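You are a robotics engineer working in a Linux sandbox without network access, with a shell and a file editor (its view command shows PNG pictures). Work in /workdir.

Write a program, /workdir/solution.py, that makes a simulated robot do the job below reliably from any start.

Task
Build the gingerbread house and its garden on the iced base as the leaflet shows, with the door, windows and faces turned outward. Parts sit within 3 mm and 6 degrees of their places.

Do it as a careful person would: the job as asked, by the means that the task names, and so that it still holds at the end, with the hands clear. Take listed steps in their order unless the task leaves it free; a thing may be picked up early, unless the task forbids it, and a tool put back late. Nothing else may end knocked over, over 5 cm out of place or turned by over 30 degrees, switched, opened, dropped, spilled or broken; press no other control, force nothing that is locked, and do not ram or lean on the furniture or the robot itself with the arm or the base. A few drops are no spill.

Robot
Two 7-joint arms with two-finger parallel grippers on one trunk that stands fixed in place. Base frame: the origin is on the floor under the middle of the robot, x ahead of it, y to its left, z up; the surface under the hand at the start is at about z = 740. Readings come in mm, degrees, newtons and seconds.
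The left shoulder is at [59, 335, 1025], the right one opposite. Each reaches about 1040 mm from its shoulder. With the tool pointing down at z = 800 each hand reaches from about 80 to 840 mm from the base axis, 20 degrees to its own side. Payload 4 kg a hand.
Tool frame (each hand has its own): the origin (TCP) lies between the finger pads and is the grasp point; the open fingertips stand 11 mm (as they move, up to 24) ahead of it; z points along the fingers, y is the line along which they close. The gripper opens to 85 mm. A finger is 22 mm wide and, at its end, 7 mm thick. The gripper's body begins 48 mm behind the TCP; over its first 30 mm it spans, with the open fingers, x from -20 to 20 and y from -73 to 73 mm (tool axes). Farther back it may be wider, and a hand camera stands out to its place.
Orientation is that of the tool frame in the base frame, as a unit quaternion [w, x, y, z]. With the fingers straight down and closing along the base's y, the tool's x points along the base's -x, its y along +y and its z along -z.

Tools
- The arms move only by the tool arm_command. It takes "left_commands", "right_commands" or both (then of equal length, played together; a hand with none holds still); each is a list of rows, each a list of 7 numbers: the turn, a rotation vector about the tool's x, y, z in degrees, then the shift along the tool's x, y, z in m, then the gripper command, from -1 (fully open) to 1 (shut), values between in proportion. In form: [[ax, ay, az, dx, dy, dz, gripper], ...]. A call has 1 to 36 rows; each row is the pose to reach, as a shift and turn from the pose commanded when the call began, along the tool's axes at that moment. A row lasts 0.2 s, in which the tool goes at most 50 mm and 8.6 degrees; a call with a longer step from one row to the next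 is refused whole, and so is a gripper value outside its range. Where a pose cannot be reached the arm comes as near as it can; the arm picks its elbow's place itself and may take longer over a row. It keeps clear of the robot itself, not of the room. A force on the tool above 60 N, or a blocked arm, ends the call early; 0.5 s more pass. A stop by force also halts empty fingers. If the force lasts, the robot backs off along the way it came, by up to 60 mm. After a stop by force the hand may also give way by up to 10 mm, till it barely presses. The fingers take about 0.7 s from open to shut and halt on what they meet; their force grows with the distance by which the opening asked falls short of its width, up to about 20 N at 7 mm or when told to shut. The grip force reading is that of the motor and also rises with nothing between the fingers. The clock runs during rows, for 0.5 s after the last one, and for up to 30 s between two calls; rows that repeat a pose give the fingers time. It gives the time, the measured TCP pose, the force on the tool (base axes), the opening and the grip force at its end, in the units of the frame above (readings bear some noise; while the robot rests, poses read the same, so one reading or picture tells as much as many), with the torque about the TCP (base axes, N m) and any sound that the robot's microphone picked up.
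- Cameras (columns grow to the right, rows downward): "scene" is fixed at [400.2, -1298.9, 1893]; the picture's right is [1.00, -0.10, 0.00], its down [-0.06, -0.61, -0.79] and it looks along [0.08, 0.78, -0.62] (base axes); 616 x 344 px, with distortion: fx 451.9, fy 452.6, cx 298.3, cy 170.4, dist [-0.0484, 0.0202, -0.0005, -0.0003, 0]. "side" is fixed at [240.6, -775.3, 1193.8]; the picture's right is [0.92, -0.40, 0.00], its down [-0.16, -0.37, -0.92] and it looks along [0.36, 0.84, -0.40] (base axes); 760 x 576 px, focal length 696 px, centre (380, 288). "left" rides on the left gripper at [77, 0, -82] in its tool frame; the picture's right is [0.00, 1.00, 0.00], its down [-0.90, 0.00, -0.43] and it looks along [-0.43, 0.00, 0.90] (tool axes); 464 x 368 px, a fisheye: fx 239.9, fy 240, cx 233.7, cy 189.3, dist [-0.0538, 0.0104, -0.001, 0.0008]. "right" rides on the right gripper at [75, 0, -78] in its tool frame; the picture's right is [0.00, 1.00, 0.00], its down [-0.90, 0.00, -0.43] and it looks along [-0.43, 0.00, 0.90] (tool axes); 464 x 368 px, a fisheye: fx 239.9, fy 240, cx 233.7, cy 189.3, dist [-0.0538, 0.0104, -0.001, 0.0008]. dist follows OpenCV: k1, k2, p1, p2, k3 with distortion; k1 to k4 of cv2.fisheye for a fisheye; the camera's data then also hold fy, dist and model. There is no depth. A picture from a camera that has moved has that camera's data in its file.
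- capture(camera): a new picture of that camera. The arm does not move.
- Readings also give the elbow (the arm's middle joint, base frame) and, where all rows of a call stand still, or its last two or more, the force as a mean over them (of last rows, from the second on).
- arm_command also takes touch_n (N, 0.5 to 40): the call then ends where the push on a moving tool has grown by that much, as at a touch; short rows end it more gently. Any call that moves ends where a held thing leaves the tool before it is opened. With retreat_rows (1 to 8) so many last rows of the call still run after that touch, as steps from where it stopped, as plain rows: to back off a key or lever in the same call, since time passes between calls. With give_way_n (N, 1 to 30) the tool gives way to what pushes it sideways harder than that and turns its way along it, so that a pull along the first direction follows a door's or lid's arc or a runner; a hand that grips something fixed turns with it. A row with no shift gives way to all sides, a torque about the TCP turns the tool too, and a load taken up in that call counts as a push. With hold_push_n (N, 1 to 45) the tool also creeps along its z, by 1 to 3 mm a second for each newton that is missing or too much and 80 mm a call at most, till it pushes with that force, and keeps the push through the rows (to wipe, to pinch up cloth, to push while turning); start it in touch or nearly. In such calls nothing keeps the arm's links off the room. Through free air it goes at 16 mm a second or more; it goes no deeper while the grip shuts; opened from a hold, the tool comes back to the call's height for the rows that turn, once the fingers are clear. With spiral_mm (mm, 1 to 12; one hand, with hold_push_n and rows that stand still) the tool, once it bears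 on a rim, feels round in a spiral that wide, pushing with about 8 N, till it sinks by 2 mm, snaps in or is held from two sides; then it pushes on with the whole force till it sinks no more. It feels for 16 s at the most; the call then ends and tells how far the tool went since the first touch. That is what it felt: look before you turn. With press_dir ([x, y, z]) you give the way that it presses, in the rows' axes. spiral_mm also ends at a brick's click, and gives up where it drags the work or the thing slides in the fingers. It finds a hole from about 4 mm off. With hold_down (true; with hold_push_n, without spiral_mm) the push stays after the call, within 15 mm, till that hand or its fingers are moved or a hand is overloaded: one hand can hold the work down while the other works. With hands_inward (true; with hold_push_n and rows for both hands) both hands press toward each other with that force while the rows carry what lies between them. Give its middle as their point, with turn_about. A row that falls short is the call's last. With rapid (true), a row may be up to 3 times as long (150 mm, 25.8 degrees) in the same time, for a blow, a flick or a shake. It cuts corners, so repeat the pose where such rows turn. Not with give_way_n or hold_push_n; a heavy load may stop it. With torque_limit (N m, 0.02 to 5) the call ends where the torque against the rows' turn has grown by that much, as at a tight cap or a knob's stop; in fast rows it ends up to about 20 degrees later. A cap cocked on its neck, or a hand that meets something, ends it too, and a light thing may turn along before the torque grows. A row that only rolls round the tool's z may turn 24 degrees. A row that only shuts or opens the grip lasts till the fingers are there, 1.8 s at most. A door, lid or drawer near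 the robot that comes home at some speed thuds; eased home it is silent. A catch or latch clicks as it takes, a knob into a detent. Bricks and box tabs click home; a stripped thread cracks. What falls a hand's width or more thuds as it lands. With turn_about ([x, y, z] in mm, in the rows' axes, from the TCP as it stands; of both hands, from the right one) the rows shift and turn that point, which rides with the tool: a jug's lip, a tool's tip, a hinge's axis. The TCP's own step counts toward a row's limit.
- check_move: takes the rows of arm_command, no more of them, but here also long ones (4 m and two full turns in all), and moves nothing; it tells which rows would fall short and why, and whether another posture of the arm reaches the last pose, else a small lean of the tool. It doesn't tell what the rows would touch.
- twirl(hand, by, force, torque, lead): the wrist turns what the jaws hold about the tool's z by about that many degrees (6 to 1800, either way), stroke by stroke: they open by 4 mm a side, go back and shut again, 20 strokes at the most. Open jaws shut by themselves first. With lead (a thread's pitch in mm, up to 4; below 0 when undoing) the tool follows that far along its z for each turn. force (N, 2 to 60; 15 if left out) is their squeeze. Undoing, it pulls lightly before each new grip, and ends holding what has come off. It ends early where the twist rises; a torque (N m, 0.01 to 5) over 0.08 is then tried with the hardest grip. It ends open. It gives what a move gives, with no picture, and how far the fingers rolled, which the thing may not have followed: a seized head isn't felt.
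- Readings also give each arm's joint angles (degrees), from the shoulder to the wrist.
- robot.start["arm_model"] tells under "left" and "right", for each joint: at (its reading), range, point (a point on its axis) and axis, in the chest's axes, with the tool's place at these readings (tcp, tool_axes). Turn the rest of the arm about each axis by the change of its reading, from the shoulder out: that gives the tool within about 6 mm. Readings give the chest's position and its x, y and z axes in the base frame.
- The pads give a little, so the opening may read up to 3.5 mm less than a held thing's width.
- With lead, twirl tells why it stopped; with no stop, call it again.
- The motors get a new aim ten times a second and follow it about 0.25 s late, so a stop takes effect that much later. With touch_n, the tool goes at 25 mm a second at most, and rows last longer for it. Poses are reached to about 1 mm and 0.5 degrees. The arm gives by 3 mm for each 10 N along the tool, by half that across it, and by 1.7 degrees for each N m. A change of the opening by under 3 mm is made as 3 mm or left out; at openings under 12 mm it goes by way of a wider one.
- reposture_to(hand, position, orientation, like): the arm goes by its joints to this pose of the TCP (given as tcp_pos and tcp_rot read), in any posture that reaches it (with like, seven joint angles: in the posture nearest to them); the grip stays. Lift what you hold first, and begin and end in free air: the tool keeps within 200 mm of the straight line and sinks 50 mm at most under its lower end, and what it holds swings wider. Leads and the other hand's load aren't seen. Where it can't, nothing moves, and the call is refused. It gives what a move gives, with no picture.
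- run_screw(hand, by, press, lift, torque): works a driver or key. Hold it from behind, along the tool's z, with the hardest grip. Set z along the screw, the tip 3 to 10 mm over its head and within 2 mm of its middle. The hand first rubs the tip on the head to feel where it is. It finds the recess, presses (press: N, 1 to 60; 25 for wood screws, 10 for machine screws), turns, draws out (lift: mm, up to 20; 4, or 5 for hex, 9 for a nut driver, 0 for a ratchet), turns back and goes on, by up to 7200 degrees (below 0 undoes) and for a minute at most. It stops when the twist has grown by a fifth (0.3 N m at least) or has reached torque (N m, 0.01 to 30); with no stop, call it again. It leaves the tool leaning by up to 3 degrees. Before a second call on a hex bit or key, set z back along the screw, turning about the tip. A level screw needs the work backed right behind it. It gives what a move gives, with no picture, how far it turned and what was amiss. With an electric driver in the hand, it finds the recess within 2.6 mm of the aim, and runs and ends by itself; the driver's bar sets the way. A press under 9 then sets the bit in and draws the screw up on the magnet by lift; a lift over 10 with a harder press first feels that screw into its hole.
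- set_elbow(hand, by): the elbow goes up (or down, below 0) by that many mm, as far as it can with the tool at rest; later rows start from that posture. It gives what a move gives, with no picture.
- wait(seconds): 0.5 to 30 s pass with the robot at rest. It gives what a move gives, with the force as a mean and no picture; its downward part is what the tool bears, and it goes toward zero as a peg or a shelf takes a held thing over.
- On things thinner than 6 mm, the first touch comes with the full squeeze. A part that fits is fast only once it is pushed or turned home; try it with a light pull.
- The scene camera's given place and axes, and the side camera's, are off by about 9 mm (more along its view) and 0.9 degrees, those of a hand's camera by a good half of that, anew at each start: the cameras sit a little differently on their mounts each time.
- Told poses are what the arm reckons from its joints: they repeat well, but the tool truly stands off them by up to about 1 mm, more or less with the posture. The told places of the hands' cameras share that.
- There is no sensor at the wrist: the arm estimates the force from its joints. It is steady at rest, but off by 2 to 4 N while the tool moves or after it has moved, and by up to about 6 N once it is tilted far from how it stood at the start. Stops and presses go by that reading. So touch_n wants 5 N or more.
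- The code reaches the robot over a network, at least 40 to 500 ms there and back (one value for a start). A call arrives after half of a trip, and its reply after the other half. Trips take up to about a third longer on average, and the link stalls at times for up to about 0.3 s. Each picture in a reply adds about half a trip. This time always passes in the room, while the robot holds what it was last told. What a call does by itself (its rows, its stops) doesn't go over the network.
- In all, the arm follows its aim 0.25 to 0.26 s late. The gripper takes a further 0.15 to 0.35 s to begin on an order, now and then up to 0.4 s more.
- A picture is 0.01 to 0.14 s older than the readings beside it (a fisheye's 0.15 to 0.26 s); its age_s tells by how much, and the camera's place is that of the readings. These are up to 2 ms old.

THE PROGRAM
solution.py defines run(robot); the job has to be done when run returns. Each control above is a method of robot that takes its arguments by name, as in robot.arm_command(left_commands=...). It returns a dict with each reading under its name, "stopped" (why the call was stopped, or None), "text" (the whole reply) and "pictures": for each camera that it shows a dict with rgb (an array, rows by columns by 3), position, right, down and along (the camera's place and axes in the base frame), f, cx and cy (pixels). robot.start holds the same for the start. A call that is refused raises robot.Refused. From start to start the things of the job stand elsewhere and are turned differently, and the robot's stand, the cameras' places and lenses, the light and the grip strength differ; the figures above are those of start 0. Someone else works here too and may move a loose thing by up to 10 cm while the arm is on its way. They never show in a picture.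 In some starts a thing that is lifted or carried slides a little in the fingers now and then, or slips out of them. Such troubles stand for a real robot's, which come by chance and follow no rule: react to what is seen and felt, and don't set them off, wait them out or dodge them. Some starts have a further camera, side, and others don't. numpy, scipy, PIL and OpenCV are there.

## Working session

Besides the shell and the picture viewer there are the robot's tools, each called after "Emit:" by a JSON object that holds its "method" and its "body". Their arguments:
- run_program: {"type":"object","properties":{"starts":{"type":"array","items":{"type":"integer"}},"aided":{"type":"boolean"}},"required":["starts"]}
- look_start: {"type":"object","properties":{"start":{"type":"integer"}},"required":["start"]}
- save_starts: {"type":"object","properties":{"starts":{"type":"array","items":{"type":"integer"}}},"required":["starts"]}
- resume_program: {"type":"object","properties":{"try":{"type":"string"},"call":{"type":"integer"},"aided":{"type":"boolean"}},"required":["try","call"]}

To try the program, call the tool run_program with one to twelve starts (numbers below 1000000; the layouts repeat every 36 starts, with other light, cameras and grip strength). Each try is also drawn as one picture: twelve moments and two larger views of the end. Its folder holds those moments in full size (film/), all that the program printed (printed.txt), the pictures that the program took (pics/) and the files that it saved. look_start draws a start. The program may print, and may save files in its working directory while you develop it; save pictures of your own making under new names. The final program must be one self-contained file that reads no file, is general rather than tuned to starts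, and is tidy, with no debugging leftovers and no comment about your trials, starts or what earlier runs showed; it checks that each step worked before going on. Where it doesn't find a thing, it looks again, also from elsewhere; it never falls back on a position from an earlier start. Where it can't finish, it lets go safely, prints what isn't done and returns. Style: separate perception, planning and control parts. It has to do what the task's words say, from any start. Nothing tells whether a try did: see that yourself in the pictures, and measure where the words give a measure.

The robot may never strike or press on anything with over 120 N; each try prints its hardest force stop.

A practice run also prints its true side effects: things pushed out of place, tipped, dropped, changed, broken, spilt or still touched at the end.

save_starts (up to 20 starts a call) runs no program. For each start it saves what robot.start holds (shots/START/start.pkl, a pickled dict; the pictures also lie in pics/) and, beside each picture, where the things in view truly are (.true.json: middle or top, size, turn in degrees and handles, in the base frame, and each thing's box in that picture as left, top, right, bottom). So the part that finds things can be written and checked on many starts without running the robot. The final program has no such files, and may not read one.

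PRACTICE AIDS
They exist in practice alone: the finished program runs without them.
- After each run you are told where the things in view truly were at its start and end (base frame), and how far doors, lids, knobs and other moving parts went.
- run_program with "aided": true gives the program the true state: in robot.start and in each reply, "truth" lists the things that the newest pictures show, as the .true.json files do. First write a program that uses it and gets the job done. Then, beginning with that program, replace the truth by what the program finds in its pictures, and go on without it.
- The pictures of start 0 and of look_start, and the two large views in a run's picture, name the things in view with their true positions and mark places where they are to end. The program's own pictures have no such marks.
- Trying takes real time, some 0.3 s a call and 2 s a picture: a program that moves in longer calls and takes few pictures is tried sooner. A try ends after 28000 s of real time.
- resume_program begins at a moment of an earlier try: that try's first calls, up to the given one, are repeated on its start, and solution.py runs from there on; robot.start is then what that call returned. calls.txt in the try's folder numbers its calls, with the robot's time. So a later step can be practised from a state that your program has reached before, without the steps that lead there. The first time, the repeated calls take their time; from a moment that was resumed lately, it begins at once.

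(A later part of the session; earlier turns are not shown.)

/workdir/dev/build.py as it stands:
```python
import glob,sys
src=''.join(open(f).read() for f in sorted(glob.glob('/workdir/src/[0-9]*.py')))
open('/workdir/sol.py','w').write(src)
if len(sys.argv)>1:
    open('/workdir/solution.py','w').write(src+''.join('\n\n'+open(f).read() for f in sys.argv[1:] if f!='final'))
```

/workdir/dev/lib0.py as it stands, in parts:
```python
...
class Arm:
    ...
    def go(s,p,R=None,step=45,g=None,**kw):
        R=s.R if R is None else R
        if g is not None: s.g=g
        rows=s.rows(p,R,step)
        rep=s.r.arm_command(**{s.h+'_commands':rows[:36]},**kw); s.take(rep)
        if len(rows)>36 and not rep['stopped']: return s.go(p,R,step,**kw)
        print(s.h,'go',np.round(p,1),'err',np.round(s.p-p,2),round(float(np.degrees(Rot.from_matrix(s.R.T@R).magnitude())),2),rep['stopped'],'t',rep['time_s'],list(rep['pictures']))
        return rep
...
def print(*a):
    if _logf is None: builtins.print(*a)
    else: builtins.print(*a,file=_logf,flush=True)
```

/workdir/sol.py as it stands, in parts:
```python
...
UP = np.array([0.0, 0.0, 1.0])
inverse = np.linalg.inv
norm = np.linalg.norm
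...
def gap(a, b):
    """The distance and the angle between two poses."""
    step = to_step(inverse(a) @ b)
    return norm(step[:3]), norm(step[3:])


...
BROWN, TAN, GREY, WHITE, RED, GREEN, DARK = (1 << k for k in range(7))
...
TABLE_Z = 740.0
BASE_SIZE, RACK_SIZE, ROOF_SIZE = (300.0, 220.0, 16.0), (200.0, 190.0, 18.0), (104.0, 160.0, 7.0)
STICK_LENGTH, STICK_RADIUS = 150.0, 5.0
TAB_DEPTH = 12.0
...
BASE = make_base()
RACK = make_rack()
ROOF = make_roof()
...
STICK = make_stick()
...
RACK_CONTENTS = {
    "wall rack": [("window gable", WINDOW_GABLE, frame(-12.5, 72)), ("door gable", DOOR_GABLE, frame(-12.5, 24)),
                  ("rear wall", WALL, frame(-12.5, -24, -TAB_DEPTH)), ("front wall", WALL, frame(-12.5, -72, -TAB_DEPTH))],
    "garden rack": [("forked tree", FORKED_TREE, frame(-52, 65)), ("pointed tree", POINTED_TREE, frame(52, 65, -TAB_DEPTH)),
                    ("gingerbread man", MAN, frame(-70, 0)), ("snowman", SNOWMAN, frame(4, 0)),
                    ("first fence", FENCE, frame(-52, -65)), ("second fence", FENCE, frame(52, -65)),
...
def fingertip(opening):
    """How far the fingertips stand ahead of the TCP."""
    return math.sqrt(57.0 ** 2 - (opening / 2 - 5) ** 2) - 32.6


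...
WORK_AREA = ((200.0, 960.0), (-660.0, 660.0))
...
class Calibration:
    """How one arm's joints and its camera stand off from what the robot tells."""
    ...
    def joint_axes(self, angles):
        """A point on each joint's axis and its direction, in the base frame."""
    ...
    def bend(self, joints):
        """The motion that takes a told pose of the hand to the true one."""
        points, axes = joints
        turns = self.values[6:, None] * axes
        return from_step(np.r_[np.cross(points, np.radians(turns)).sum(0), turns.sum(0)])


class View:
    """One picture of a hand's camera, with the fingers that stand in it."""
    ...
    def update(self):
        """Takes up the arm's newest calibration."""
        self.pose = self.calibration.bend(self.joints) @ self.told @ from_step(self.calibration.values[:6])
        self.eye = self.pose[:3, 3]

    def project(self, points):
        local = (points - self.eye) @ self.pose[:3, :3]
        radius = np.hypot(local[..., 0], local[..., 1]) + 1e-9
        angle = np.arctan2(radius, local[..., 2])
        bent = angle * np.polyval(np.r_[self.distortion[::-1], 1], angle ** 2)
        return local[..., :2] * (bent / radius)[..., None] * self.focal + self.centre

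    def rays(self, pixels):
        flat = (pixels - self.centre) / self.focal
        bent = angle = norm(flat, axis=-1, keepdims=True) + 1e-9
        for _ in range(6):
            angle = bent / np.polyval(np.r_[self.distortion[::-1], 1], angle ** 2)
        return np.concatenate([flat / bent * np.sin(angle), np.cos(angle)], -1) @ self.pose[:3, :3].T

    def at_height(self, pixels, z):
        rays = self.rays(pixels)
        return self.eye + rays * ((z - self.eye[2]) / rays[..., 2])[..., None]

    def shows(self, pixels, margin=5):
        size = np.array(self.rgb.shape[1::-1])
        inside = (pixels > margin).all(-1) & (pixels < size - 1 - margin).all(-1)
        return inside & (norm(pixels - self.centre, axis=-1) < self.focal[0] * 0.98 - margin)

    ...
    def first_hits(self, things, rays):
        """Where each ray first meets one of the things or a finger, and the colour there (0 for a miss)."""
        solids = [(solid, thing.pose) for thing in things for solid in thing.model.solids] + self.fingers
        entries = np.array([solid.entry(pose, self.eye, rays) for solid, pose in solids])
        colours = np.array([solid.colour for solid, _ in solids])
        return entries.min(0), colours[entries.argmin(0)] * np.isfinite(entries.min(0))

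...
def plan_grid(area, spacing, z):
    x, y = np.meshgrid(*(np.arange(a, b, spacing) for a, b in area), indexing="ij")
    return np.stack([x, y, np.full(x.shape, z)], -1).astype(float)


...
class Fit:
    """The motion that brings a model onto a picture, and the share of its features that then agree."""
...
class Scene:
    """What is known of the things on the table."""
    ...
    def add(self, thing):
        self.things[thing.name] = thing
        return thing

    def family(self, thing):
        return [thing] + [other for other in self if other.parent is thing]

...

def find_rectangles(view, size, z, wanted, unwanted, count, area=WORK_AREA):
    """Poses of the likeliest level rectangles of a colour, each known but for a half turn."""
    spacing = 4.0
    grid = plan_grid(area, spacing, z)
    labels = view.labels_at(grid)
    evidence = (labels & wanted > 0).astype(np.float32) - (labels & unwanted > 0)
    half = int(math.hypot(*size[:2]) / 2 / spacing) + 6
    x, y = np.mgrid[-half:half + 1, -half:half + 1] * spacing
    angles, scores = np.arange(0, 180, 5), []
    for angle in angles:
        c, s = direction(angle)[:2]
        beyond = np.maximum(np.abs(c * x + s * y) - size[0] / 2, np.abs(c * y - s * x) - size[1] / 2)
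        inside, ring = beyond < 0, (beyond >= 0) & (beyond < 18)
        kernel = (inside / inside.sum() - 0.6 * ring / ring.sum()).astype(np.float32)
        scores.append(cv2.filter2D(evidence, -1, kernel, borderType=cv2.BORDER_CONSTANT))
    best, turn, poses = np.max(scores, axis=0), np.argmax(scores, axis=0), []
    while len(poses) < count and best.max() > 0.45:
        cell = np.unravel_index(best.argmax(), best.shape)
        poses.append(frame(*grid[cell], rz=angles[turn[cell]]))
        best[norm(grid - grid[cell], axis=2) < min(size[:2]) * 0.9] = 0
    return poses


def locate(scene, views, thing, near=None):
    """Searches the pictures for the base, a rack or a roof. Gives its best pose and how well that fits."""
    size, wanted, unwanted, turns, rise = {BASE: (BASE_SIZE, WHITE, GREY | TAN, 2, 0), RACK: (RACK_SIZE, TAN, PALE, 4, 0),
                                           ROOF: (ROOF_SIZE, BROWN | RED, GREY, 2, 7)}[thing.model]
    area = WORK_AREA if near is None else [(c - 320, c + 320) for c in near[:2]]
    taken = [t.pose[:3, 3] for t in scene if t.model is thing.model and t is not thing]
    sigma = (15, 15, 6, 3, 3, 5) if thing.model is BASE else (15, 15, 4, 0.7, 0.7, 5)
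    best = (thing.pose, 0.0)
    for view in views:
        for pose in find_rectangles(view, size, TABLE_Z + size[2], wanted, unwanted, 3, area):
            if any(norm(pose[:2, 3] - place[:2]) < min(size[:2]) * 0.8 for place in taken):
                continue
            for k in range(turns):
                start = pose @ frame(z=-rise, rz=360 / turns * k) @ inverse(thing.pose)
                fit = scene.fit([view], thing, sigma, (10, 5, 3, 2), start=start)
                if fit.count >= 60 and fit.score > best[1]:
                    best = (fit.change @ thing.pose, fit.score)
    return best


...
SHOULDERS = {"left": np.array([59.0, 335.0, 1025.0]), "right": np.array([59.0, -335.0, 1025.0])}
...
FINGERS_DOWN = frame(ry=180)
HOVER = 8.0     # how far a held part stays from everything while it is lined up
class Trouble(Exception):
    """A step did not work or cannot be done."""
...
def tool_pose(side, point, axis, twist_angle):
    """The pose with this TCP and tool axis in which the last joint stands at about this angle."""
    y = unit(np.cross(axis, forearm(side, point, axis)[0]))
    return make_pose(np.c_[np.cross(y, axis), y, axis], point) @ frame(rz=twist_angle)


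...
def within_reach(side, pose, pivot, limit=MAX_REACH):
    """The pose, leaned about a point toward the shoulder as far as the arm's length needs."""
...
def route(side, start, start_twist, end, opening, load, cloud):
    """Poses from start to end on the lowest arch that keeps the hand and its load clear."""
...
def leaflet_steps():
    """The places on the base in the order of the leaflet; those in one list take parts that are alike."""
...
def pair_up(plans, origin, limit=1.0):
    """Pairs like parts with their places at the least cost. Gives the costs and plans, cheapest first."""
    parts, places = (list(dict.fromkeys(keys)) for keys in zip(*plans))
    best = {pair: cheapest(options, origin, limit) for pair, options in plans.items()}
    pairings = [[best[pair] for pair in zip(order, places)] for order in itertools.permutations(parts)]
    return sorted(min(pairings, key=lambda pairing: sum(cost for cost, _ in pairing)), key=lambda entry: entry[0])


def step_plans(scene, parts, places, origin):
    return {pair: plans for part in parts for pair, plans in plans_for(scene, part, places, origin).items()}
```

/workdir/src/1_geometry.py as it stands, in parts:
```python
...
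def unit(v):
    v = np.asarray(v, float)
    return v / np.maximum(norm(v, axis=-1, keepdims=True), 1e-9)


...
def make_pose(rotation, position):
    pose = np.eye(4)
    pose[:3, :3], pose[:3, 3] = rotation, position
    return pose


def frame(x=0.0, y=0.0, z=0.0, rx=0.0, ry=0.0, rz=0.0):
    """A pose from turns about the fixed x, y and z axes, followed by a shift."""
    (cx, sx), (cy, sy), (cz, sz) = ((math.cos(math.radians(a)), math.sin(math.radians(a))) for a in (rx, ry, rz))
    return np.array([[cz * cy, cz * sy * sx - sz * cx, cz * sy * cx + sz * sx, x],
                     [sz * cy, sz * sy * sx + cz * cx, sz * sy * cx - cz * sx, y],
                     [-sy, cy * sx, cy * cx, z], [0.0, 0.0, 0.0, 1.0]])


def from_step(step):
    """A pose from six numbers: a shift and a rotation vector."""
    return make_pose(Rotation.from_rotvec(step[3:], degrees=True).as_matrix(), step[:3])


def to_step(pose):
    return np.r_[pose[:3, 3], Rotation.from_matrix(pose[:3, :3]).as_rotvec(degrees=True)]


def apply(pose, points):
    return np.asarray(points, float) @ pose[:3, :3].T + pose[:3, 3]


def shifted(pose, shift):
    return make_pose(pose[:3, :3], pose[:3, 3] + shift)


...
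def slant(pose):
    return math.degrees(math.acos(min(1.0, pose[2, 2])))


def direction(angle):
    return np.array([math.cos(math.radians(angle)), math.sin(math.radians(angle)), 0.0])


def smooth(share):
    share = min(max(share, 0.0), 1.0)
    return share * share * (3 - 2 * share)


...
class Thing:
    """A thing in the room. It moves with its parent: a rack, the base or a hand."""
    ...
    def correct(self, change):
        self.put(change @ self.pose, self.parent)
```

```bash
cd /workdir && python - <<'E'
from dev.ed import sub
sub(3,'''    area = WORK_AREA if near is None else [(c - 320, c + 320) for c in near[:2]]
    taken = [t.pose[:3, 3] for t in scene if t.model is thing.model and t is not thing]
    sigma = (15, 15, 6, 3, 3, 5) if thing.model is BASE else (15, 15, 4, 0.7, 0.7, 5)
    best = (thing.pose, 0.0)
    for view in views:
        for pose in find_rectangles(view, size, TABLE_Z + size[2], wanted, unwanted, 3, area):
            if any(norm(pose[:2, 3] - place[:2]) < min(size[:2]) * 0.8 for place in taken):
                continue
            for k in range(turns):
                start = pose @ frame(z=-rise, rz=360 / turns * k) @ inverse(thing.pose)
                fit = scene.fit([view], thing, sigma, (10, 5, 3, 2), start=start)
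                if fit.count >= 60 and fit.score > best[1]:
                    best = (fit.change @ thing.pose, fit.score)
    return best
''','''    others = scene.cloud(without=scene.family(thing))
    sigma = (15, 15, 6, 3, 3, 5) if thing.model is BASE else (15, 15, 4, 0.7, 0.7, 5)
    fits = []
    for view in views:
        for pose in find_rectangles(view, size, TABLE_Z + size[2], wanted, unwanted):
            if (norm(others - pose[:3, 3], axis=1) > 30).all():
                starts = (pose @ frame(z=-rise, rz=360 / turns * k) @ inverse(thing.pose) for k in range(turns))
                fits += [scene.fit([view], thing, sigma, (10, 5, 3, 2), start=start) for start in starts]
    best = max(fits, key=lambda fit: fit.hits / (fit.count + 100), default=Fit())
    if best.hits >= 50 and best.score > 0.5:
        thing.correct(best.change)
        return True
    return False


def red_streaks(scene, view):
    """For each straight red streak that no known thing explains: the pixels at its two ends."""
    red = cv2.morphologyEx(np.uint8(view.labels == RED), cv2.MORPH_CLOSE, np.ones((3, 3)))
    count, blobs = cv2.connectedComponents(red)
    things = [thing for thing in scene if thing.model not in (BASE, STICK)]
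    for k in range(1, count):
        pixels = np.argwhere(blobs == k)[:, ::-1].astype(float)
        pixels = pixels[view.shows(pixels) & (view.rays(pixels)[:, 2] < -0.4)]
        if len(pixels) >= 20 and np.isfinite(view.first_hits(things, view.rays(pixels))[0]).mean() < 0.4:
            points = view.at_height(pixels, TABLE_Z + 10)
            middle = points.mean(0)
            axes = np.linalg.svd(points - middle, full_matrices=False)[2]
            along, across = axes[:2] @ (points - middle).T
            if across.std() < 4.5 and np.ptp(along) > 18:
                yield view.project(middle + np.outer([along.min() + 1, along.max() - 1], axes[0]))


def resting_heights(base, ends):
    """The heights of a stick's ends as it lies on the table, on the base or against its edge."""
    shares = np.linspace(0, 1, 51)
    points = apply(inverse(base.pose), ends[0] + np.outer(shares, ends[1] - ends[0]))
    over = shares[(np.abs(points[:, :2]) < np.array(BASE_SIZE[:2]) / 2 - 3).all(1)]
    if len(over) == 0 or over.min() <= 0.5 <= over.max():
        rise = np.full(2, len(over) > 0)
    else:
        rise = np.array([0, 1 / over.min()] if over.min() > 0.5 else [1 / (1 - over.max()), 0])
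    return TABLE_Z + STICK_RADIUS + BASE_SIZE[2] * rise


def find_stick(scene, views):
    """The pose of the stick where a picture shows all of it, or None."""
    found = []
    for view in views:
        for pixels in red_streaks(scene, view):
            ends = view.at_height(pixels, TABLE_Z + 13)
            for _ in range(2):
                ends = view.at_height(pixels, resting_heights(scene["base"], ends))
            error = abs(norm(ends[1] - ends[0]) - STICK_LENGTH)
            if error < 22 and all(low < c < high for c, (low, high) in zip(ends.mean(0), WORK_AREA)):
                found.append((error + norm(view.eye - ends.mean(0)) / 30, along_line(ends.mean(0), ends[1] - ends[0])))
    return min(found, key=lambda entry: entry[0], default=(0, None))[1]


''')
sub(3,'''def locate(scene, views, thing, near=None):
    """Searches the pictures for the base, a rack or a roof. Gives its best pose and how well that fits."""''','''def locate(scene, views, thing):
    """Searches the pictures for the base, a rack or a roof, and moves it there. Tells whether it was found."""''')
sub(3,'def find_rectangles(view, size, z, wanted, unwanted, count, area=WORK_AREA):','def find_rectangles(view, size, z, wanted, unwanted):')
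sub(3,'grid = plan_grid(area, spacing, z)\n    labels','grid = plan_grid(WORK_AREA, spacing, z)\n    labels')
sub(3,'while len(poses) < count and','while len(poses) < 4 and')
sub(1,'''def smooth(share):''','''def along_line(point, line):
    """The pose at a point whose x runs along a line and whose y is level."""
    y = unit(np.cross(UP, line))
    return make_pose(np.c_[unit(line), y, np.cross(unit(line), y)], point)


def smooth(share):''')
E
cat > src/5_control.py <<'E'
# =====================================================================================
# Control
# =====================================================================================


class Arm:
    """One arm with its gripper and camera. Poses are true ones, that is, corrected by the calibration."""

    def __init__(self, robot, side, readings):
        self.robot, self.side, self.readings = robot, side, readings
        self.sign = 1 if side == "left" else -1
        chest = make_pose(np.transpose(readings["chest axes"]), readings["chest position"])
        self.calibration = Calibration(readings["arm_model"][side], chest)
        self.aim, self.asked, self.load = self.told, 85.0, None

    def read(self, name):
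        return self.readings["%s_%s" % (self.side, name)]

    @property
    def told(self):
        return make_pose(Rotation.from_quat(np.roll(self.read("tcp_rot"), -1)).as_matrix(), self.read("tcp_pos"))

    @property
    def pose(self):
        return self.calibration.bend(self.calibration.joint_axes(self.read("joint angles"))) @ self.told

    @property
    def opening(self):
        return self.read("gripper_width")

    @property
    def twist(self):
        angle = twist(self.side, self.told)
        return angle + 360 * round((self.sign * self.read("joint angles")[6] - angle) / 360)

    def send(self, steps, **options):
        """One call with these steps from the pose last commanded. Gives why it was stopped, if it was."""
        rows = [[*map(float, step[3:]), *map(float, step[:3] / 1000), 1 - 2 * self.asked / 85] for step in steps]
        self.readings.update(self.robot.arm_command(**{self.side + "_commands": rows}, **options))
        self.aim = self.told if self.readings["stopped"] else self.aim @ from_step(steps[-1])
        return self.readings["stopped"]

    def follow(self, poses, stride=42.0, **options):
        """Moves through poses, by at most 'stride' in a row. Gives why it was stopped, if it was."""
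        back = self.told @ inverse(self.pose)
        path = even_steps([self.aim] + [back @ pose for pose in poses], stride, 7.8)
        path.append(path[-1])
        while path:
            steps = (to_step(inverse(self.aim) @ pose) for pose in path[:36])
            steps = list(itertools.takewhile(lambda step: norm(step[3:]) < 165, steps))
            path = path[len(steps):]
            if self.send(steps, **options):
                return self.readings["stopped"]
        # The commanded pose is not told; it is tracked, and drawn toward the measured one.
        miss = to_step(inverse(self.aim) @ self.told)
        self.aim = self.aim @ from_step(miss * (1.0 if norm(miss) > 4 else 0.3))
        return None

    def travel(self, pose, scene, opening=None):
        """Goes to a pose on a way that clears the things of the scene."""
        self.asked = self.asked if opening is None else opening
        for _ in range(2):
            cloud = scene.cloud(without=[self.load])
            stopped = self.follow(route(self.side, self.pose, self.twist, pose, max(self.opening, self.asked), self.load, cloud))
            if stopped:
                raise Trouble("the %s arm was stopped: %s" % (self.side, stopped))
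            if max(gap(self.pose, pose)) < 3:
                return
        raise Trouble("the %s arm falls short" % self.side)

    def grip(self, opening):
        self.asked = opening
        self.send([np.zeros(6)] * 2)

    def look(self):
        picture = self.robot.capture(camera=self.side)["pictures"][self.side]
        return View(picture, self.calibration, self.read("joint angles"), self.pose, self.opening)


E
python - <<'E'
from dev.ed import sub
sub(1,'''def heading(pose):''','''def even_steps(poses, shift, turn):
    """Poses along a path, its first left out, each at most a shift and a turn from the one before."""
    steps = [to_step(inverse(a) @ b) for a, b in zip(poses, poses[1:])]
    done = np.cumsum([0] + [max(norm(step[:3]) / shift, norm(step[3:]) / turn, 1e-6) for step in steps])
    stations = np.interp(np.linspace(0, done[-1], math.ceil(done[-1]) + 1)[1:-1], done, range(len(done)))
    return [poses[int(s)] @ from_step(steps[int(s)] * (s % 1)) for s in stations] + poses[-1:]


def heading(pose):''')
sub(4,'''def clearance(boxes''','''def gaze(side, target, distance, twist_angle, tilt=(0.0, 0.0, 0.0)):
    """A tool pose that points down at a target from a distance, so that its camera has it in clear view."""
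    axis = unit(0.15 * unit(target - SHOULDERS[side]) - UP + tilt)
    leaned = within_reach(side, tool_pose(side, target - axis * distance, axis, 0.0), target, 700.0)
    return tool_pose(side, leaned[:3, 3], leaned[:3, 2], twist_angle)


def clearance(boxes''')
E
cat > src/6_job.py <<'E'
# =====================================================================================
# The job
# =====================================================================================

NOWHERE = frame(x=-5000)
FLAT = (6, 6, 0.4, 0.03, 0.03, 1.5)         # how far a thing on the table may be from where it is thought to be
IN_SLOT = (0.7, 0.7, 0.3, 4, 0.7, 0.6)      # the same for a part that stands in a slot
IN_HAND = (0.7, 0.8, 0.7, 0.4, 0.7, 0.4)    # and for a held part, in the tool's axes


class Builder:
    def __init__(self, robot):
        readings = dict(robot.start)
        self.arms = {side: Arm(robot, side, readings) for side in SHOULDERS}
        self.scene, self.steps, self.filled, self.overviews = Scene(), leaflet_steps(), {}, []
        self.base = self.scene.add(Thing("base", BASE, NOWHERE))
        for name, contents in RACK_CONTENTS.items():
            rack = self.scene.add(Thing(name, RACK, NOWHERE))
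            for entry in contents:
                self.scene.add(Thing(*entry, rack))
        for name in ("first roof", "second roof"):
            self.scene.add(Thing(name, ROOF, NOWHERE))
        self.stick = self.scene.add(Thing("peppermint stick", STICK, NOWHERE))

    def use(self, side):
        """Gives one arm, with the other out of its way."""
        for arm in self.arms.values():
            if arm.side != side:
                self.park(arm)
        return self.arms[side]

    def park(self, arm):
        spot = np.array([340.0, 430.0 * arm.sign, 1040.0])
        if norm(arm.pose[:3, 3] - spot) > 30:
            arm.travel(tool_pose(arm.side, spot, -UP, np.clip(arm.twist, -140, 140)), self.scene)

    def look_at(self, side, target, distance):
        arm = self.use(side)
        arm.travel(gaze(side, target, distance, np.clip(arm.twist, -140, 140)), self.scene)
        return arm.look()

    def survey(self):
        """Finds the base, the racks and the roofs from high above."""
        for arm in self.arms.values():
            arm.travel(tool_pose(arm.side, np.array([500.0, 210.0 * arm.sign, 1160.0]), -UP, 145.0 * arm.sign), self.scene)
        self.overviews = [arm.look() for arm in self.arms.values()]
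        for thing in self.scene:
            if thing.model in (BASE, RACK, ROOF) and not locate(self.scene, self.overviews, thing):
                raise Trouble("the %s was not found" % thing.name)

    def calibrate(self):
        """Looks at the base from all round with each hand, and works out the errors of arms and cameras."""
        views = []
        for side in ("right", "left"):
            arm = self.use(side)
            for k, (distance, angle) in enumerate(((160, 130), (70, 65), (130, 0), (70, -65), (110, -130))):
                tilt = 0.25 * direction(90 + 144 * k)
                arm.travel(gaze(side, self.base.pose[:3, 3], distance, angle * arm.sign, tilt), self.scene)
                views.append(arm.look())
        calibrate(views + self.overviews, self.scene, False)
        if slant(self.base.pose) < 0.8:
            calibrate(views + self.overviews, self.scene, True)
        for thing in self.scene:
            if thing.model in (RACK, ROOF):
                thing.correct(self.scene.fit(self.overviews, thing, (15, 15, 4, 0.7, 0.7, 3), (12, 6, 3, 2)).change)
                self.confirm(self.overviews, thing)
        return views

    def confirm(self, views, thing):
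        """Refits a thing that lies on the table. Tells whether it is where it was thought to be."""
        thing.put(frame(*thing.pose[:2, 3], TABLE_Z - thing.model.bounds[0, 2], rz=heading(thing.pose)), None)
        fit = self.scene.fit(views, thing, FLAT, (10, 5, 3, 2))
        if fit.score > 0.5:
            thing.correct(fit.change)
        return fit.score > 0.5

    def sight(self, view, part):
        """Refits a part that is to be picked up. Tells whether it was seen."""
        if part is self.stick:
            pose = find_stick(self.scene, [view])
            if pose is not None:
                part.put(pose if pose[:3, 0] @ part.pose[:3, 0] > 0 else along_line(pose[:3, 3], -pose[:3, 0]), None)
            return pose is not None
        support = part.parent or part
        if not self.confirm([view], support) and not locate(self.scene, [view], support):
            return False
        if part.parent:
            fit = self.scene.fit([view], part, IN_SLOT, (12, 6, 3, 2))
            part.correct(fit.change)
            return fit.score > 0.35
        return True

    def pick(self, pick):
        """Takes a part and lifts it clear. Gives False if it was not where the pick expects it."""
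        arm, part, hold = self.use(pick.side), pick.part, pick.hold
        tip = np.array([0.0, 0.0, fingertip(hold.wide)])

        def above(rise):
            tool = pick.tool(pick.lean, rise)
            return within_reach(arm.side, tool, apply(tool, tip))

        expected = part.pose
        arm.travel(above(55), self.scene, hold.wide)
        if not self.sight(arm.look(), part):
            self.survey()
            return False
        if max(gap(expected, part.pose)) > 12:
            return False
        arm.follow([above(35)], 15)
        arm.follow([above(rise) for rise in (25, 15, 0)], 10)
        arm.grip(hold.squeezed)
        error = to_step(inverse(arm.pose) @ pick.tool(pick.lean)) * (1, 0, 1, 0, 1, 0)
        part.parent, part.local, arm.load = arm, from_step(error) @ inverse(hold.tool), part
        arm.follow([shifted(arm.pose, part.pose[:3, 2] * (TAB_DEPTH + 3))], 6)
        return True

    def refit_held(self, view, arm):
        fit = self.scene.fit([view], arm.load, IN_HAND, (8, 4, 3, 2), about=arm.pose @ frame(z=12))
        arm.load.correct(fit.change)
        return fit

    def put(self, plan, parent):
        """Brings the held part to its place and lets go."""
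        arm, part, place = self.arms[plan.pick.side], plan.pick.part, plan.place

        def above(rise):
            return (parent.pose if parent else np.eye(4)) @ plan.goal @ place.release @ frame(z=rise) @ inverse(part.local)

        arm.travel(above(place.depth + HOVER), self.scene)
        view = arm.look()
        self.refit_held(view, arm)
        if parent and not self.confirm([view], parent):
            raise Trouble("the base has moved")
        arm.follow([above(place.depth + 2)], 5)
        arm.follow([above(0)], 4)
        self.refit_held(arm.look(), arm)
        part.put(part.pose, parent)
        arm.load = None
        arm.grip(plan.pick.hold.loose)
        back = shifted(arm.pose, part.pose[:3, 2] * 50)
        arm.follow([shifted(arm.pose, part.pose[:3, 2] * 25), within_reach(arm.side, back, back[:3, 3])], 10)
        view = arm.look()
        part.correct(self.scene.fit([view], part, IN_SLOT, (12, 6, 3, 2)).change)

    def find_stick(self, views):
        pose = find_stick(self.scene, views)
        if pose is not None:
            self.stick.put(pose, None)
        return pose is not None

    def fill(self, places):
        """Fills the places of one step."""
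        while places := [place for place in places if place.name not in self.filled]:
            parts = [t for t in self.scene if t.model is places[0].model and t.name not in self.filled.values()]
            plan = pair_up(step_plans(self.scene, parts, places, self.base.pose), self.base.pose)[0][1]
            if plan is None:
                raise Trouble("out of reach")
            if self.pick(plan.pick):
                self.put(plan, self.base)
                self.filled[plan.place.name] = plan.pick.part.name

    def build(self):
        self.survey()
        self.find_stick(self.calibrate() + self.overviews)
        for places in self.steps:
            self.fill(places)
        for arm in self.arms.values():
            self.park(arm)


def run(robot):
    Builder(robot).build()
E
cat > dev/hook.py <<'E'
import pickle, sys, traceback, time, os
np.set_printoptions(precision=2, suppress=True, linewidth=200)
_log = open('log.txt', 'a')
def log(*a): print(*a, file=_log, flush=True)
class _Robot:
    def __init__(s, r, n=0): s.r = r; s.start = r.start; s.Refused = r.Refused; s.n = n; s.truth = {}; s.npic = 0; s.t = r.start.get('time_s', 0)
    def __getattr__(s, name):
        f = getattr(s.r, name)
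        def call(**kw):
            s.n += 1
            rep = f(**kw)
            s.t = rep.get('time_s', s.t)
            if name == 'capture': s.pic = rep['pictures'][kw['camera']]; s.truth = rep.get('truth', [])
            txt = rep.get('text', '')
            snd = [l for l in txt.split('\n') if 'sound' in l.lower() or 'crash' in l or 'thud' in l]
            if rep.get('stopped') or snd: log('   !! call', s.n, name, rep.get('stopped'), snd)
            return rep
        return call
G = {}
def _state(b):
    return dict(things={t.name: (t.local.copy(), getattr(t.parent, 'name', None) or getattr(t.parent, 'side', None)) for t in b.scene},
                arms={s: (a.calibration.values.copy(), a.calibration.table_colour, a.aim, a.asked, a.load and a.load.name) for s, a in b.arms.items()},
                filled=dict(b.filled), readings={k: v for k, v in b.arms['left'].readings.items() if k not in ('pictures', 'truth')}, n=G['r'].n)
def _restore(b, st):
    for n, (l, p) in st['things'].items():
        b.scene[n].local = l; b.scene[n].parent = b.arms.get(p) or b.scene.things.get(p)
    for s, (v, c, aim, asked, load) in st['arms'].items():
        a = b.arms[s]; a.calibration.values = v; a.calibration.table_colour = c; a.aim = aim; a.asked = asked; a.load = b.scene.things.get(load)
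    b.filled = dict(st['filled'])
def _wrap(cls, name, before=None, after=None):
    f = getattr(cls, name) if isinstance(cls, type) else cls[name]
    def g(*a, **k):
        if before: before(*a, **k)
        r = f(*a, **k)
        if after: after(r, *a, **k)
        return r
    if isinstance(cls, type): setattr(cls, name, g)
    else: cls[name] = g
def _after_look(v, arm):
    r = G['r']; r.npic += 1; v.tag = 'v%03d' % r.n
    pickle.dump((r.pic, arm.side, _state(G['b']), r.truth), open(v.tag + '.pkl', 'wb'))
    log('  look', v.tag, arm.side, 't', r.t)
    if arm.load is not None and r.truth:
        p = arm.load.pose; c = apply(p, arm.load.model.middle)
        t = min(r.truth, key=lambda t: norm(np.array(t['centre']) - c))
        log('      true held', t['name'], 'off', inverse(arm.pose)[:3, :3] @ (np.array(t['centre']) - c), 'yaw', t['yaw'], round(heading(p), 1), 'tilt', t['tilt'], round(slant(p), 1))
_wrap(Arm, 'look', after=_after_look)
def _after_fit(f, scene, views, thing, sigma, radii, about=None, start=None, members=None):
    if start is None and sys._getframe(2).f_code.co_name not in ('<listcomp>', 'calibrate'):
        log('    fit', thing.name, f.step, '%d/%d' % (f.hits, f.count))
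_wrap(Scene, 'fit', after=_after_fit)
def _after_follow(r, arm, poses, stride=42.0, **o):
    e = to_step(inverse(poses[-1]) @ arm.pose)
    log('  move', G['r'].n, arm.side, poses[-1][:3, 3], 'err', e, 'F', arm.read('ft_force'), 'w', arm.opening, 'j', np.round(arm.read('joint angles')).astype(int), 'tw %.0f' % arm.twist, 't', G['r'].t, r or '')
_wrap(Arm, 'follow', after=_after_follow)
_wrap(Arm, 'grip', after=lambda r, arm, w: log('  grip', G['r'].n, arm.side, w, arm.opening, arm.read('finger_force')))
_wrap(globals(), 'calibrate', after=lambda r, views, scene, level: log('  cal', level, np.array(r), scene['base'].pose[:3, 3], round(heading(scene['base'].pose), 2), round(slant(scene['base'].pose), 2), *['\n     %s' % a.calibration.values for a in G['b'].arms.values()]))
_wrap(globals(), 'locate', after=lambda r, scene, views, t: log('  locate', t.name, r, t.pose[:3, 3], round(heading(t.pose), 1)))
_wrap(globals(), 'find_stick', after=lambda r, scene, views: log('  stick', None if r is None else (r[:3, 3], round(heading(r), 1), round(slant(r), 1))))
def _before_pick(b, p):
    pickle.dump(_state(b), open('s%03d.pkl' % G['r'].n, 'wb'))
    log('PICK', p.part.name, p.side, 'call', G['r'].n, 'cost %.1f' % p.cost, 'lean', p.lean, 'hold', to_step(p.hold.tool @ FINGERS_DOWN), 'cpu %.0f' % time.process_time())
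_wrap(Builder, 'pick', before=_before_pick)
def _after_put(r, b, plan, parent):
    part = plan.pick.part; goal = (parent.pose if parent else np.eye(4)) @ plan.goal
    log('  DONE', plan.place.name, 'est err', to_step(inverse(goal) @ part.pose))
    if G['r'].truth:
        c = apply(goal, part.model.middle); t = min(G['r'].truth, key=lambda t: norm(np.array(t['centre']) - c))
        log('      true', t['name'], 'off', goal[:3, :3].T @ (np.array(t['centre']) - c), 'yaw', t['yaw'], round(heading(goal), 1), 'tilt', t['tilt'])
_wrap(Builder, 'put', before=lambda b, plan, parent: log('PUT', plan.place.name, 'call', G['r'].n), after=_after_put)
def begin(robot, state=None):
    st = pickle.load(open(state, 'rb')) if state else None
    G['r'] = r = _Robot(robot, st['n'] if st else 0)
    if st: r.start = {**st['readings'], **robot.start}
    G['b'] = b = Builder(r)
    if st: _restore(b, st)
    return b
def run(robot):
    t0 = time.time()
    try: main(robot)
    except Exception: log(traceback.format_exc()); print(traceback.format_exc()[-600:])
    log('END sim', G['r'].t, 'pics', G['r'].npic, 'cpu %.0f' % time.process_time())
    pickle.dump(_state(G['b']), open('end.pkl', 'wb'))
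E
cat > dev/m_all.py <<'E'
def main(robot):
    begin(robot).build()
E
cat > dev/m_cal.py <<'E'
def main(robot):
    b=begin(robot); b.survey(); b.find_stick(b.calibrate()+b.overviews)
    for t in b.scene:
        if t.parent is None: log(t.name,t.pose[:3,3],round(heading(t.pose),1))
E
python dev/build.py dev/hook.py dev/m_cal.py && python -c "import solution"; rm -f log.txt
```

```text
(no output)
```

Emit:
{"method": "run_program", "body": {"starts": [3]}}

```text
start 3: the program ran to its end; ended at 48 s after 26 calls; force stops 0; side effects: none; picture: runs/014_start3/film.png
truly, at the start (base frame, mm): iced gingerbread base middle [498.0, 71.0, 748.0], turned 169.0 degrees; gingerbread wall middle [609.0, 374.0, 783.0], turned -88.0 degrees; gingerbread wall middle [657.0, 376.0, 783.0], turned -88.0 degrees; gingerbread door gable middle [705.0, 377.0, 813.0], turned -88.0 degrees; gingerbread window gable middle [753.0, 379.0, 813.0], turned -88.0 degrees; gingerbread fence middle [618.0, -227.0, 770.0], turned -86.0 degrees; gingerbread fence middle [626.0, -331.0, 770.0], turned -86.0 degrees; gingerbread man middle [681.0, -204.0, 787.0], turned -86.0 degrees; snowman cookie middle [687.0, -279.0, 781.0], turned -86.0 degrees; forked tree cookie middle [747.0, -217.0, 790.0], turned -86.0 degrees; pointed tree cookie middle [756.0, -321.0, 794.0], turned -86.0 degrees; gingerbread roof middle [421.0, 347.0, 753.0], turned 5.0 degrees; candy cane middle [673.0, -360.0, 784.0], turned -86.0 degrees; gingerbread roof middle [371.0, -225.0, 753.0], turned 10.0 degrees; candy cane middle [713.0, -356.0, 784.0], turned -86.0 degrees; peppermint stick middle [751.0, 87.0, 745.0], turned -163.0 degrees
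truly, at the end (base frame, mm): iced gingerbread base middle [498.0, 71.0, 748.0], turned 169.0 degrees; gingerbread wall middle [609.0, 374.0, 783.0], turned -88.0 degrees; gingerbread wall middle [657.0, 376.0, 783.0], turned -88.0 degrees; gingerbread door gable middle [705.0, 377.0, 813.0], turned -88.0 degrees; gingerbread window gable middle [753.0, 379.0, 813.0], turned -88.0 degrees; gingerbread fence middle [618.0, -227.0, 770.0], turned -86.0 degrees; gingerbread fence middle [626.0, -331.0, 770.0], turned -86.0 degrees; gingerbread man middle [681.0, -204.0, 787.0], turned -86.0 degrees; snowman cookie middle [687.0, -279.0, 781.0], turned -86.0 degrees; forked tree cookie middle [747.0, -217.0, 790.0], turned -86.0 degrees; pointed tree cookie middle [756.0, -321.0, 794.0], turned -86.0 degrees; gingerbread roof middle [421.0, 347.0, 753.0], turned 5.0 degrees; candy cane middle [673.0, -360.0, 784.0], turned -86.0 degrees; gingerbread roof middle [371.0, -225.0, 753.0], turned 10.0 degrees; candy cane middle [713.0, -356.0, 784.0], turned -86.0 degrees; peppermint stick middle [751.0, 87.0, 745.0], turned -163.0 degrees
```

```bash
cd /workdir && cat runs/014_start3/log.txt | head -100 && wc -l src/*.py dev/*.py
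```

```text
  move 1 left [ 500.  210. 1160.] err [-0.25  0.26  0.    0.1   0.12  0.27] F [-1.6, -1.4, -2.0] w 85.2 j [ -2  23 -30  60  11 100 147] tw 145 t 1.7 
  move 2 right [ 500. -210. 1160.] err [ 0.61 -0.    0.   -0.34  0.03 -0.04] F [-0.2, -2.0, 2.2] w 85.2 j [-16  30 -62  60  27 104 135] tw -145 t 3.3 
  look v003 left t 3.3
  look v004 right t 3.3
  locate base True [503.51  69.44 755.36] 168.7
  locate wall rack True [687.24 364.52 753.24] -88.5
  locate garden rack True [ 695.12 -283.98  750.17] -85.2
  locate first roof True [ 373.82 -225.15  738.59] 9.5
  locate second roof True [423.56 340.14 732.44] 4.6
  move 5 left [ 340.  430. 1040.] err [ 0.41 -0.44  0.1   0.11  0.04 -0.04] F [-0.3, -0.6, 0.0] w 85.2 j [-33   0 -13 108   0  72 157] tw 140 t 13.6 
  move 6 right [489.04  20.55 907.03] err [ 0.03 -1.18  0.48  0.09  0.13  0.16] F [-1.3, -4.1, 1.8] w 85.2 j [  1  44 -54  93  34  46 109] tw -130 t 16.3 
  look v007 right t 16.3
  move 8 right [506.5   76.66 824.93] err [-0.58  0.14  0.16 -0.12 -0.11  0.03] F [-1.0, -1.4, 0.1] w 85.2 j [ 32  59 -29  58  28  75  61] tw -65 t 19.1 
  look v009 right t 19.1
  move 10 right [464.4  49.9 877.8] err [-0.15  0.63 -0.28  0.05 -0.21  0.14] F [1.7, -4.2, 1.6] w 85.2 j [ 36  34 -17  99  31  33   9] tw -0 t 21.5 
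  look v011 right t 21.5
  move 12 right [512.33  58.5  823.94] err [ 0.03  0.05  1.05 -0.05  0.06 -0.02] F [-1.8, -3.0, 2.1] w 85.2 j [ 33  51  -3  70 -10  60 -54] tw 65 t 25.6 
  look v013 right t 25.6
  move 14 right [478.59  80.5  861.93] err [-0.11 -0.73 -1.02  0.15 -0.01 -0.02] F [1.4, -3.2, -0.6] w 85.2 j [  63   45   21   78   -1   55 -105] tw 130 t 27.9 
  look v015 right t 27.9
  move 16 right [ 340. -430. 1040.] err [ 0.09 -0.49  0.3  -0.16 -0.2   0.09] F [-1.6, -2.6, 0.0] w 85.2 j [  28   -2   48  109    1   72 -114] tw 130 t 31.9 
  move 17 left [486.75  42.77 912.23] err [ 0.03 -0.46  0.46 -0.12  0.06  0.03] F [0.2, -1.7, 0.3] w 85.2 j [ 23  39 -30  82  32  69 128] tw 130 t 35.0 
  look v018 left t 35.0
  move 19 left [505.58  86.6  823.2 ] err [-0.83 -0.2  -0.01  0.    0.17 -0.18] F [-1.3, -1.2, -0.7] w 85.2 j [  8  41 -20  96  -2  40  71] tw 65 t 39.0 
  look v020 left t 39.0
  move 21 left [462.86  68.4  878.84] err [ 0.44 -0.27 -0.27  0.03  0.01  0.2 ] F [-0.3, -1.1, -1.1] w 85.2 j [ 50  27  13 110  12  30  32] tw 0 t 41.0 
  look v022 left t 41.0
  move 23 left [511.54  68.85 824.9 ] err [-0.05  0.25 -0.01 -0.02  0.03 -0.08] F [-1.0, -0.8, -1.7] w 85.2 j [ 44  48  28  82 -25  63 -34] tw -65 t 44.9 
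  look v024 left t 44.9
  move 25 left [478.16  95.69 859.14] err [ 0.79  0.15  0.46 -0.1   0.04 -0.12] F [-0.6, -2.1, -0.8] w 85.2 j [ 48  29  32 116 -52  30 -55] tw -130 t 47.7 
  look v026 left t 47.7
  cal False [0.96 0.99 0.98 0.93 0.96 0.96 0.96 0.94 0.93 0.96 0.78 0.65] [499.53  70.8  754.72] 168.76 0.11 
     [ 3.67 -0.32 -5.24 -0.1   0.37  0.41  0.11  0.04  0.04 -0.02 -0.05 -0.06  0.01] 
     [-3.65 -2.18  0.73  0.29  0.25  0.1   0.04  0.09  0.01 -0.04 -0.04 -0.1   0.  ]
  cal True [0.96 0.99 0.98 0.93 0.96 0.96 0.95 0.94 0.92 0.97 0.77 0.65] [499.64  70.98 755.01] 168.76 0.04 
     [ 3.72 -0.31 -5.41 -0.1   0.34  0.43  0.11  0.03  0.06 -0.02 -0.05 -0.05  0.01] 
     [-3.66 -2.17  0.8   0.3   0.26  0.1   0.03  0.05 -0.   -0.03 -0.05 -0.12  0.01]
    fit wall rack [ 0.87 -1.41 -0.56  0.01  0.    0.06] 710/995
    fit garden rack [-0.61 -1.39 -1.19  0.01  0.   -0.2 ] 745/1455
    fit first roof [ 0.21  0.24 -0.75 -0.   -0.   -0.01] 443/615
    fit second roof [ 0.09 -1.58 -0.33  0.    0.   -0.09] 342/532
  stick None
base [499.64  70.98 755.01] 168.8
wall rack [681.95 363.14 757.44] -88.2
garden rack [ 685.96 -273.94  756.81] -85.7
first roof [ 370.5  -223.65  739.25] 9.5
second roof [421.55 346.28 739.67] 4.2
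peppermint stick [-5000.     0.     0.] 0.0
END sim 47.7 pics 12 cpu 14
   253 src/1_geometry.py
   145 src/2_kit.py
   388 src/3_perception.py
   261 src/4_planning.py
    79 src/5_control.py
   172 src/6_job.py
    59 dev/ba.py
    38 dev/ba2.py
     5 dev/build.py
    17 dev/e1.py
    24 dev/e2.py
    25 dev/e3.py
    27 dev/e4.py
    14 dev/e5.py
    19 dev/e6.py
    32 dev/e7.py
    26 dev/e8.py
     3 dev/ed.py
    83 dev/hook.py
     7 dev/lay.py
    11 dev/leaf.py
   133 dev/lib0.py
     2 dev/m_all.py
     4 dev/m_cal.py
    19 dev/outl.py
    25 dev/show.py
    17 dev/t1.py
     9 dev/t2.py
    20 dev/t3.py
    27 dev/t4.py
    23 dev/t5.py
    17 dev/t6.py
    10 dev/t7.py
    40 dev/tp.py
     9 dev/truth.py
  2043 total
```

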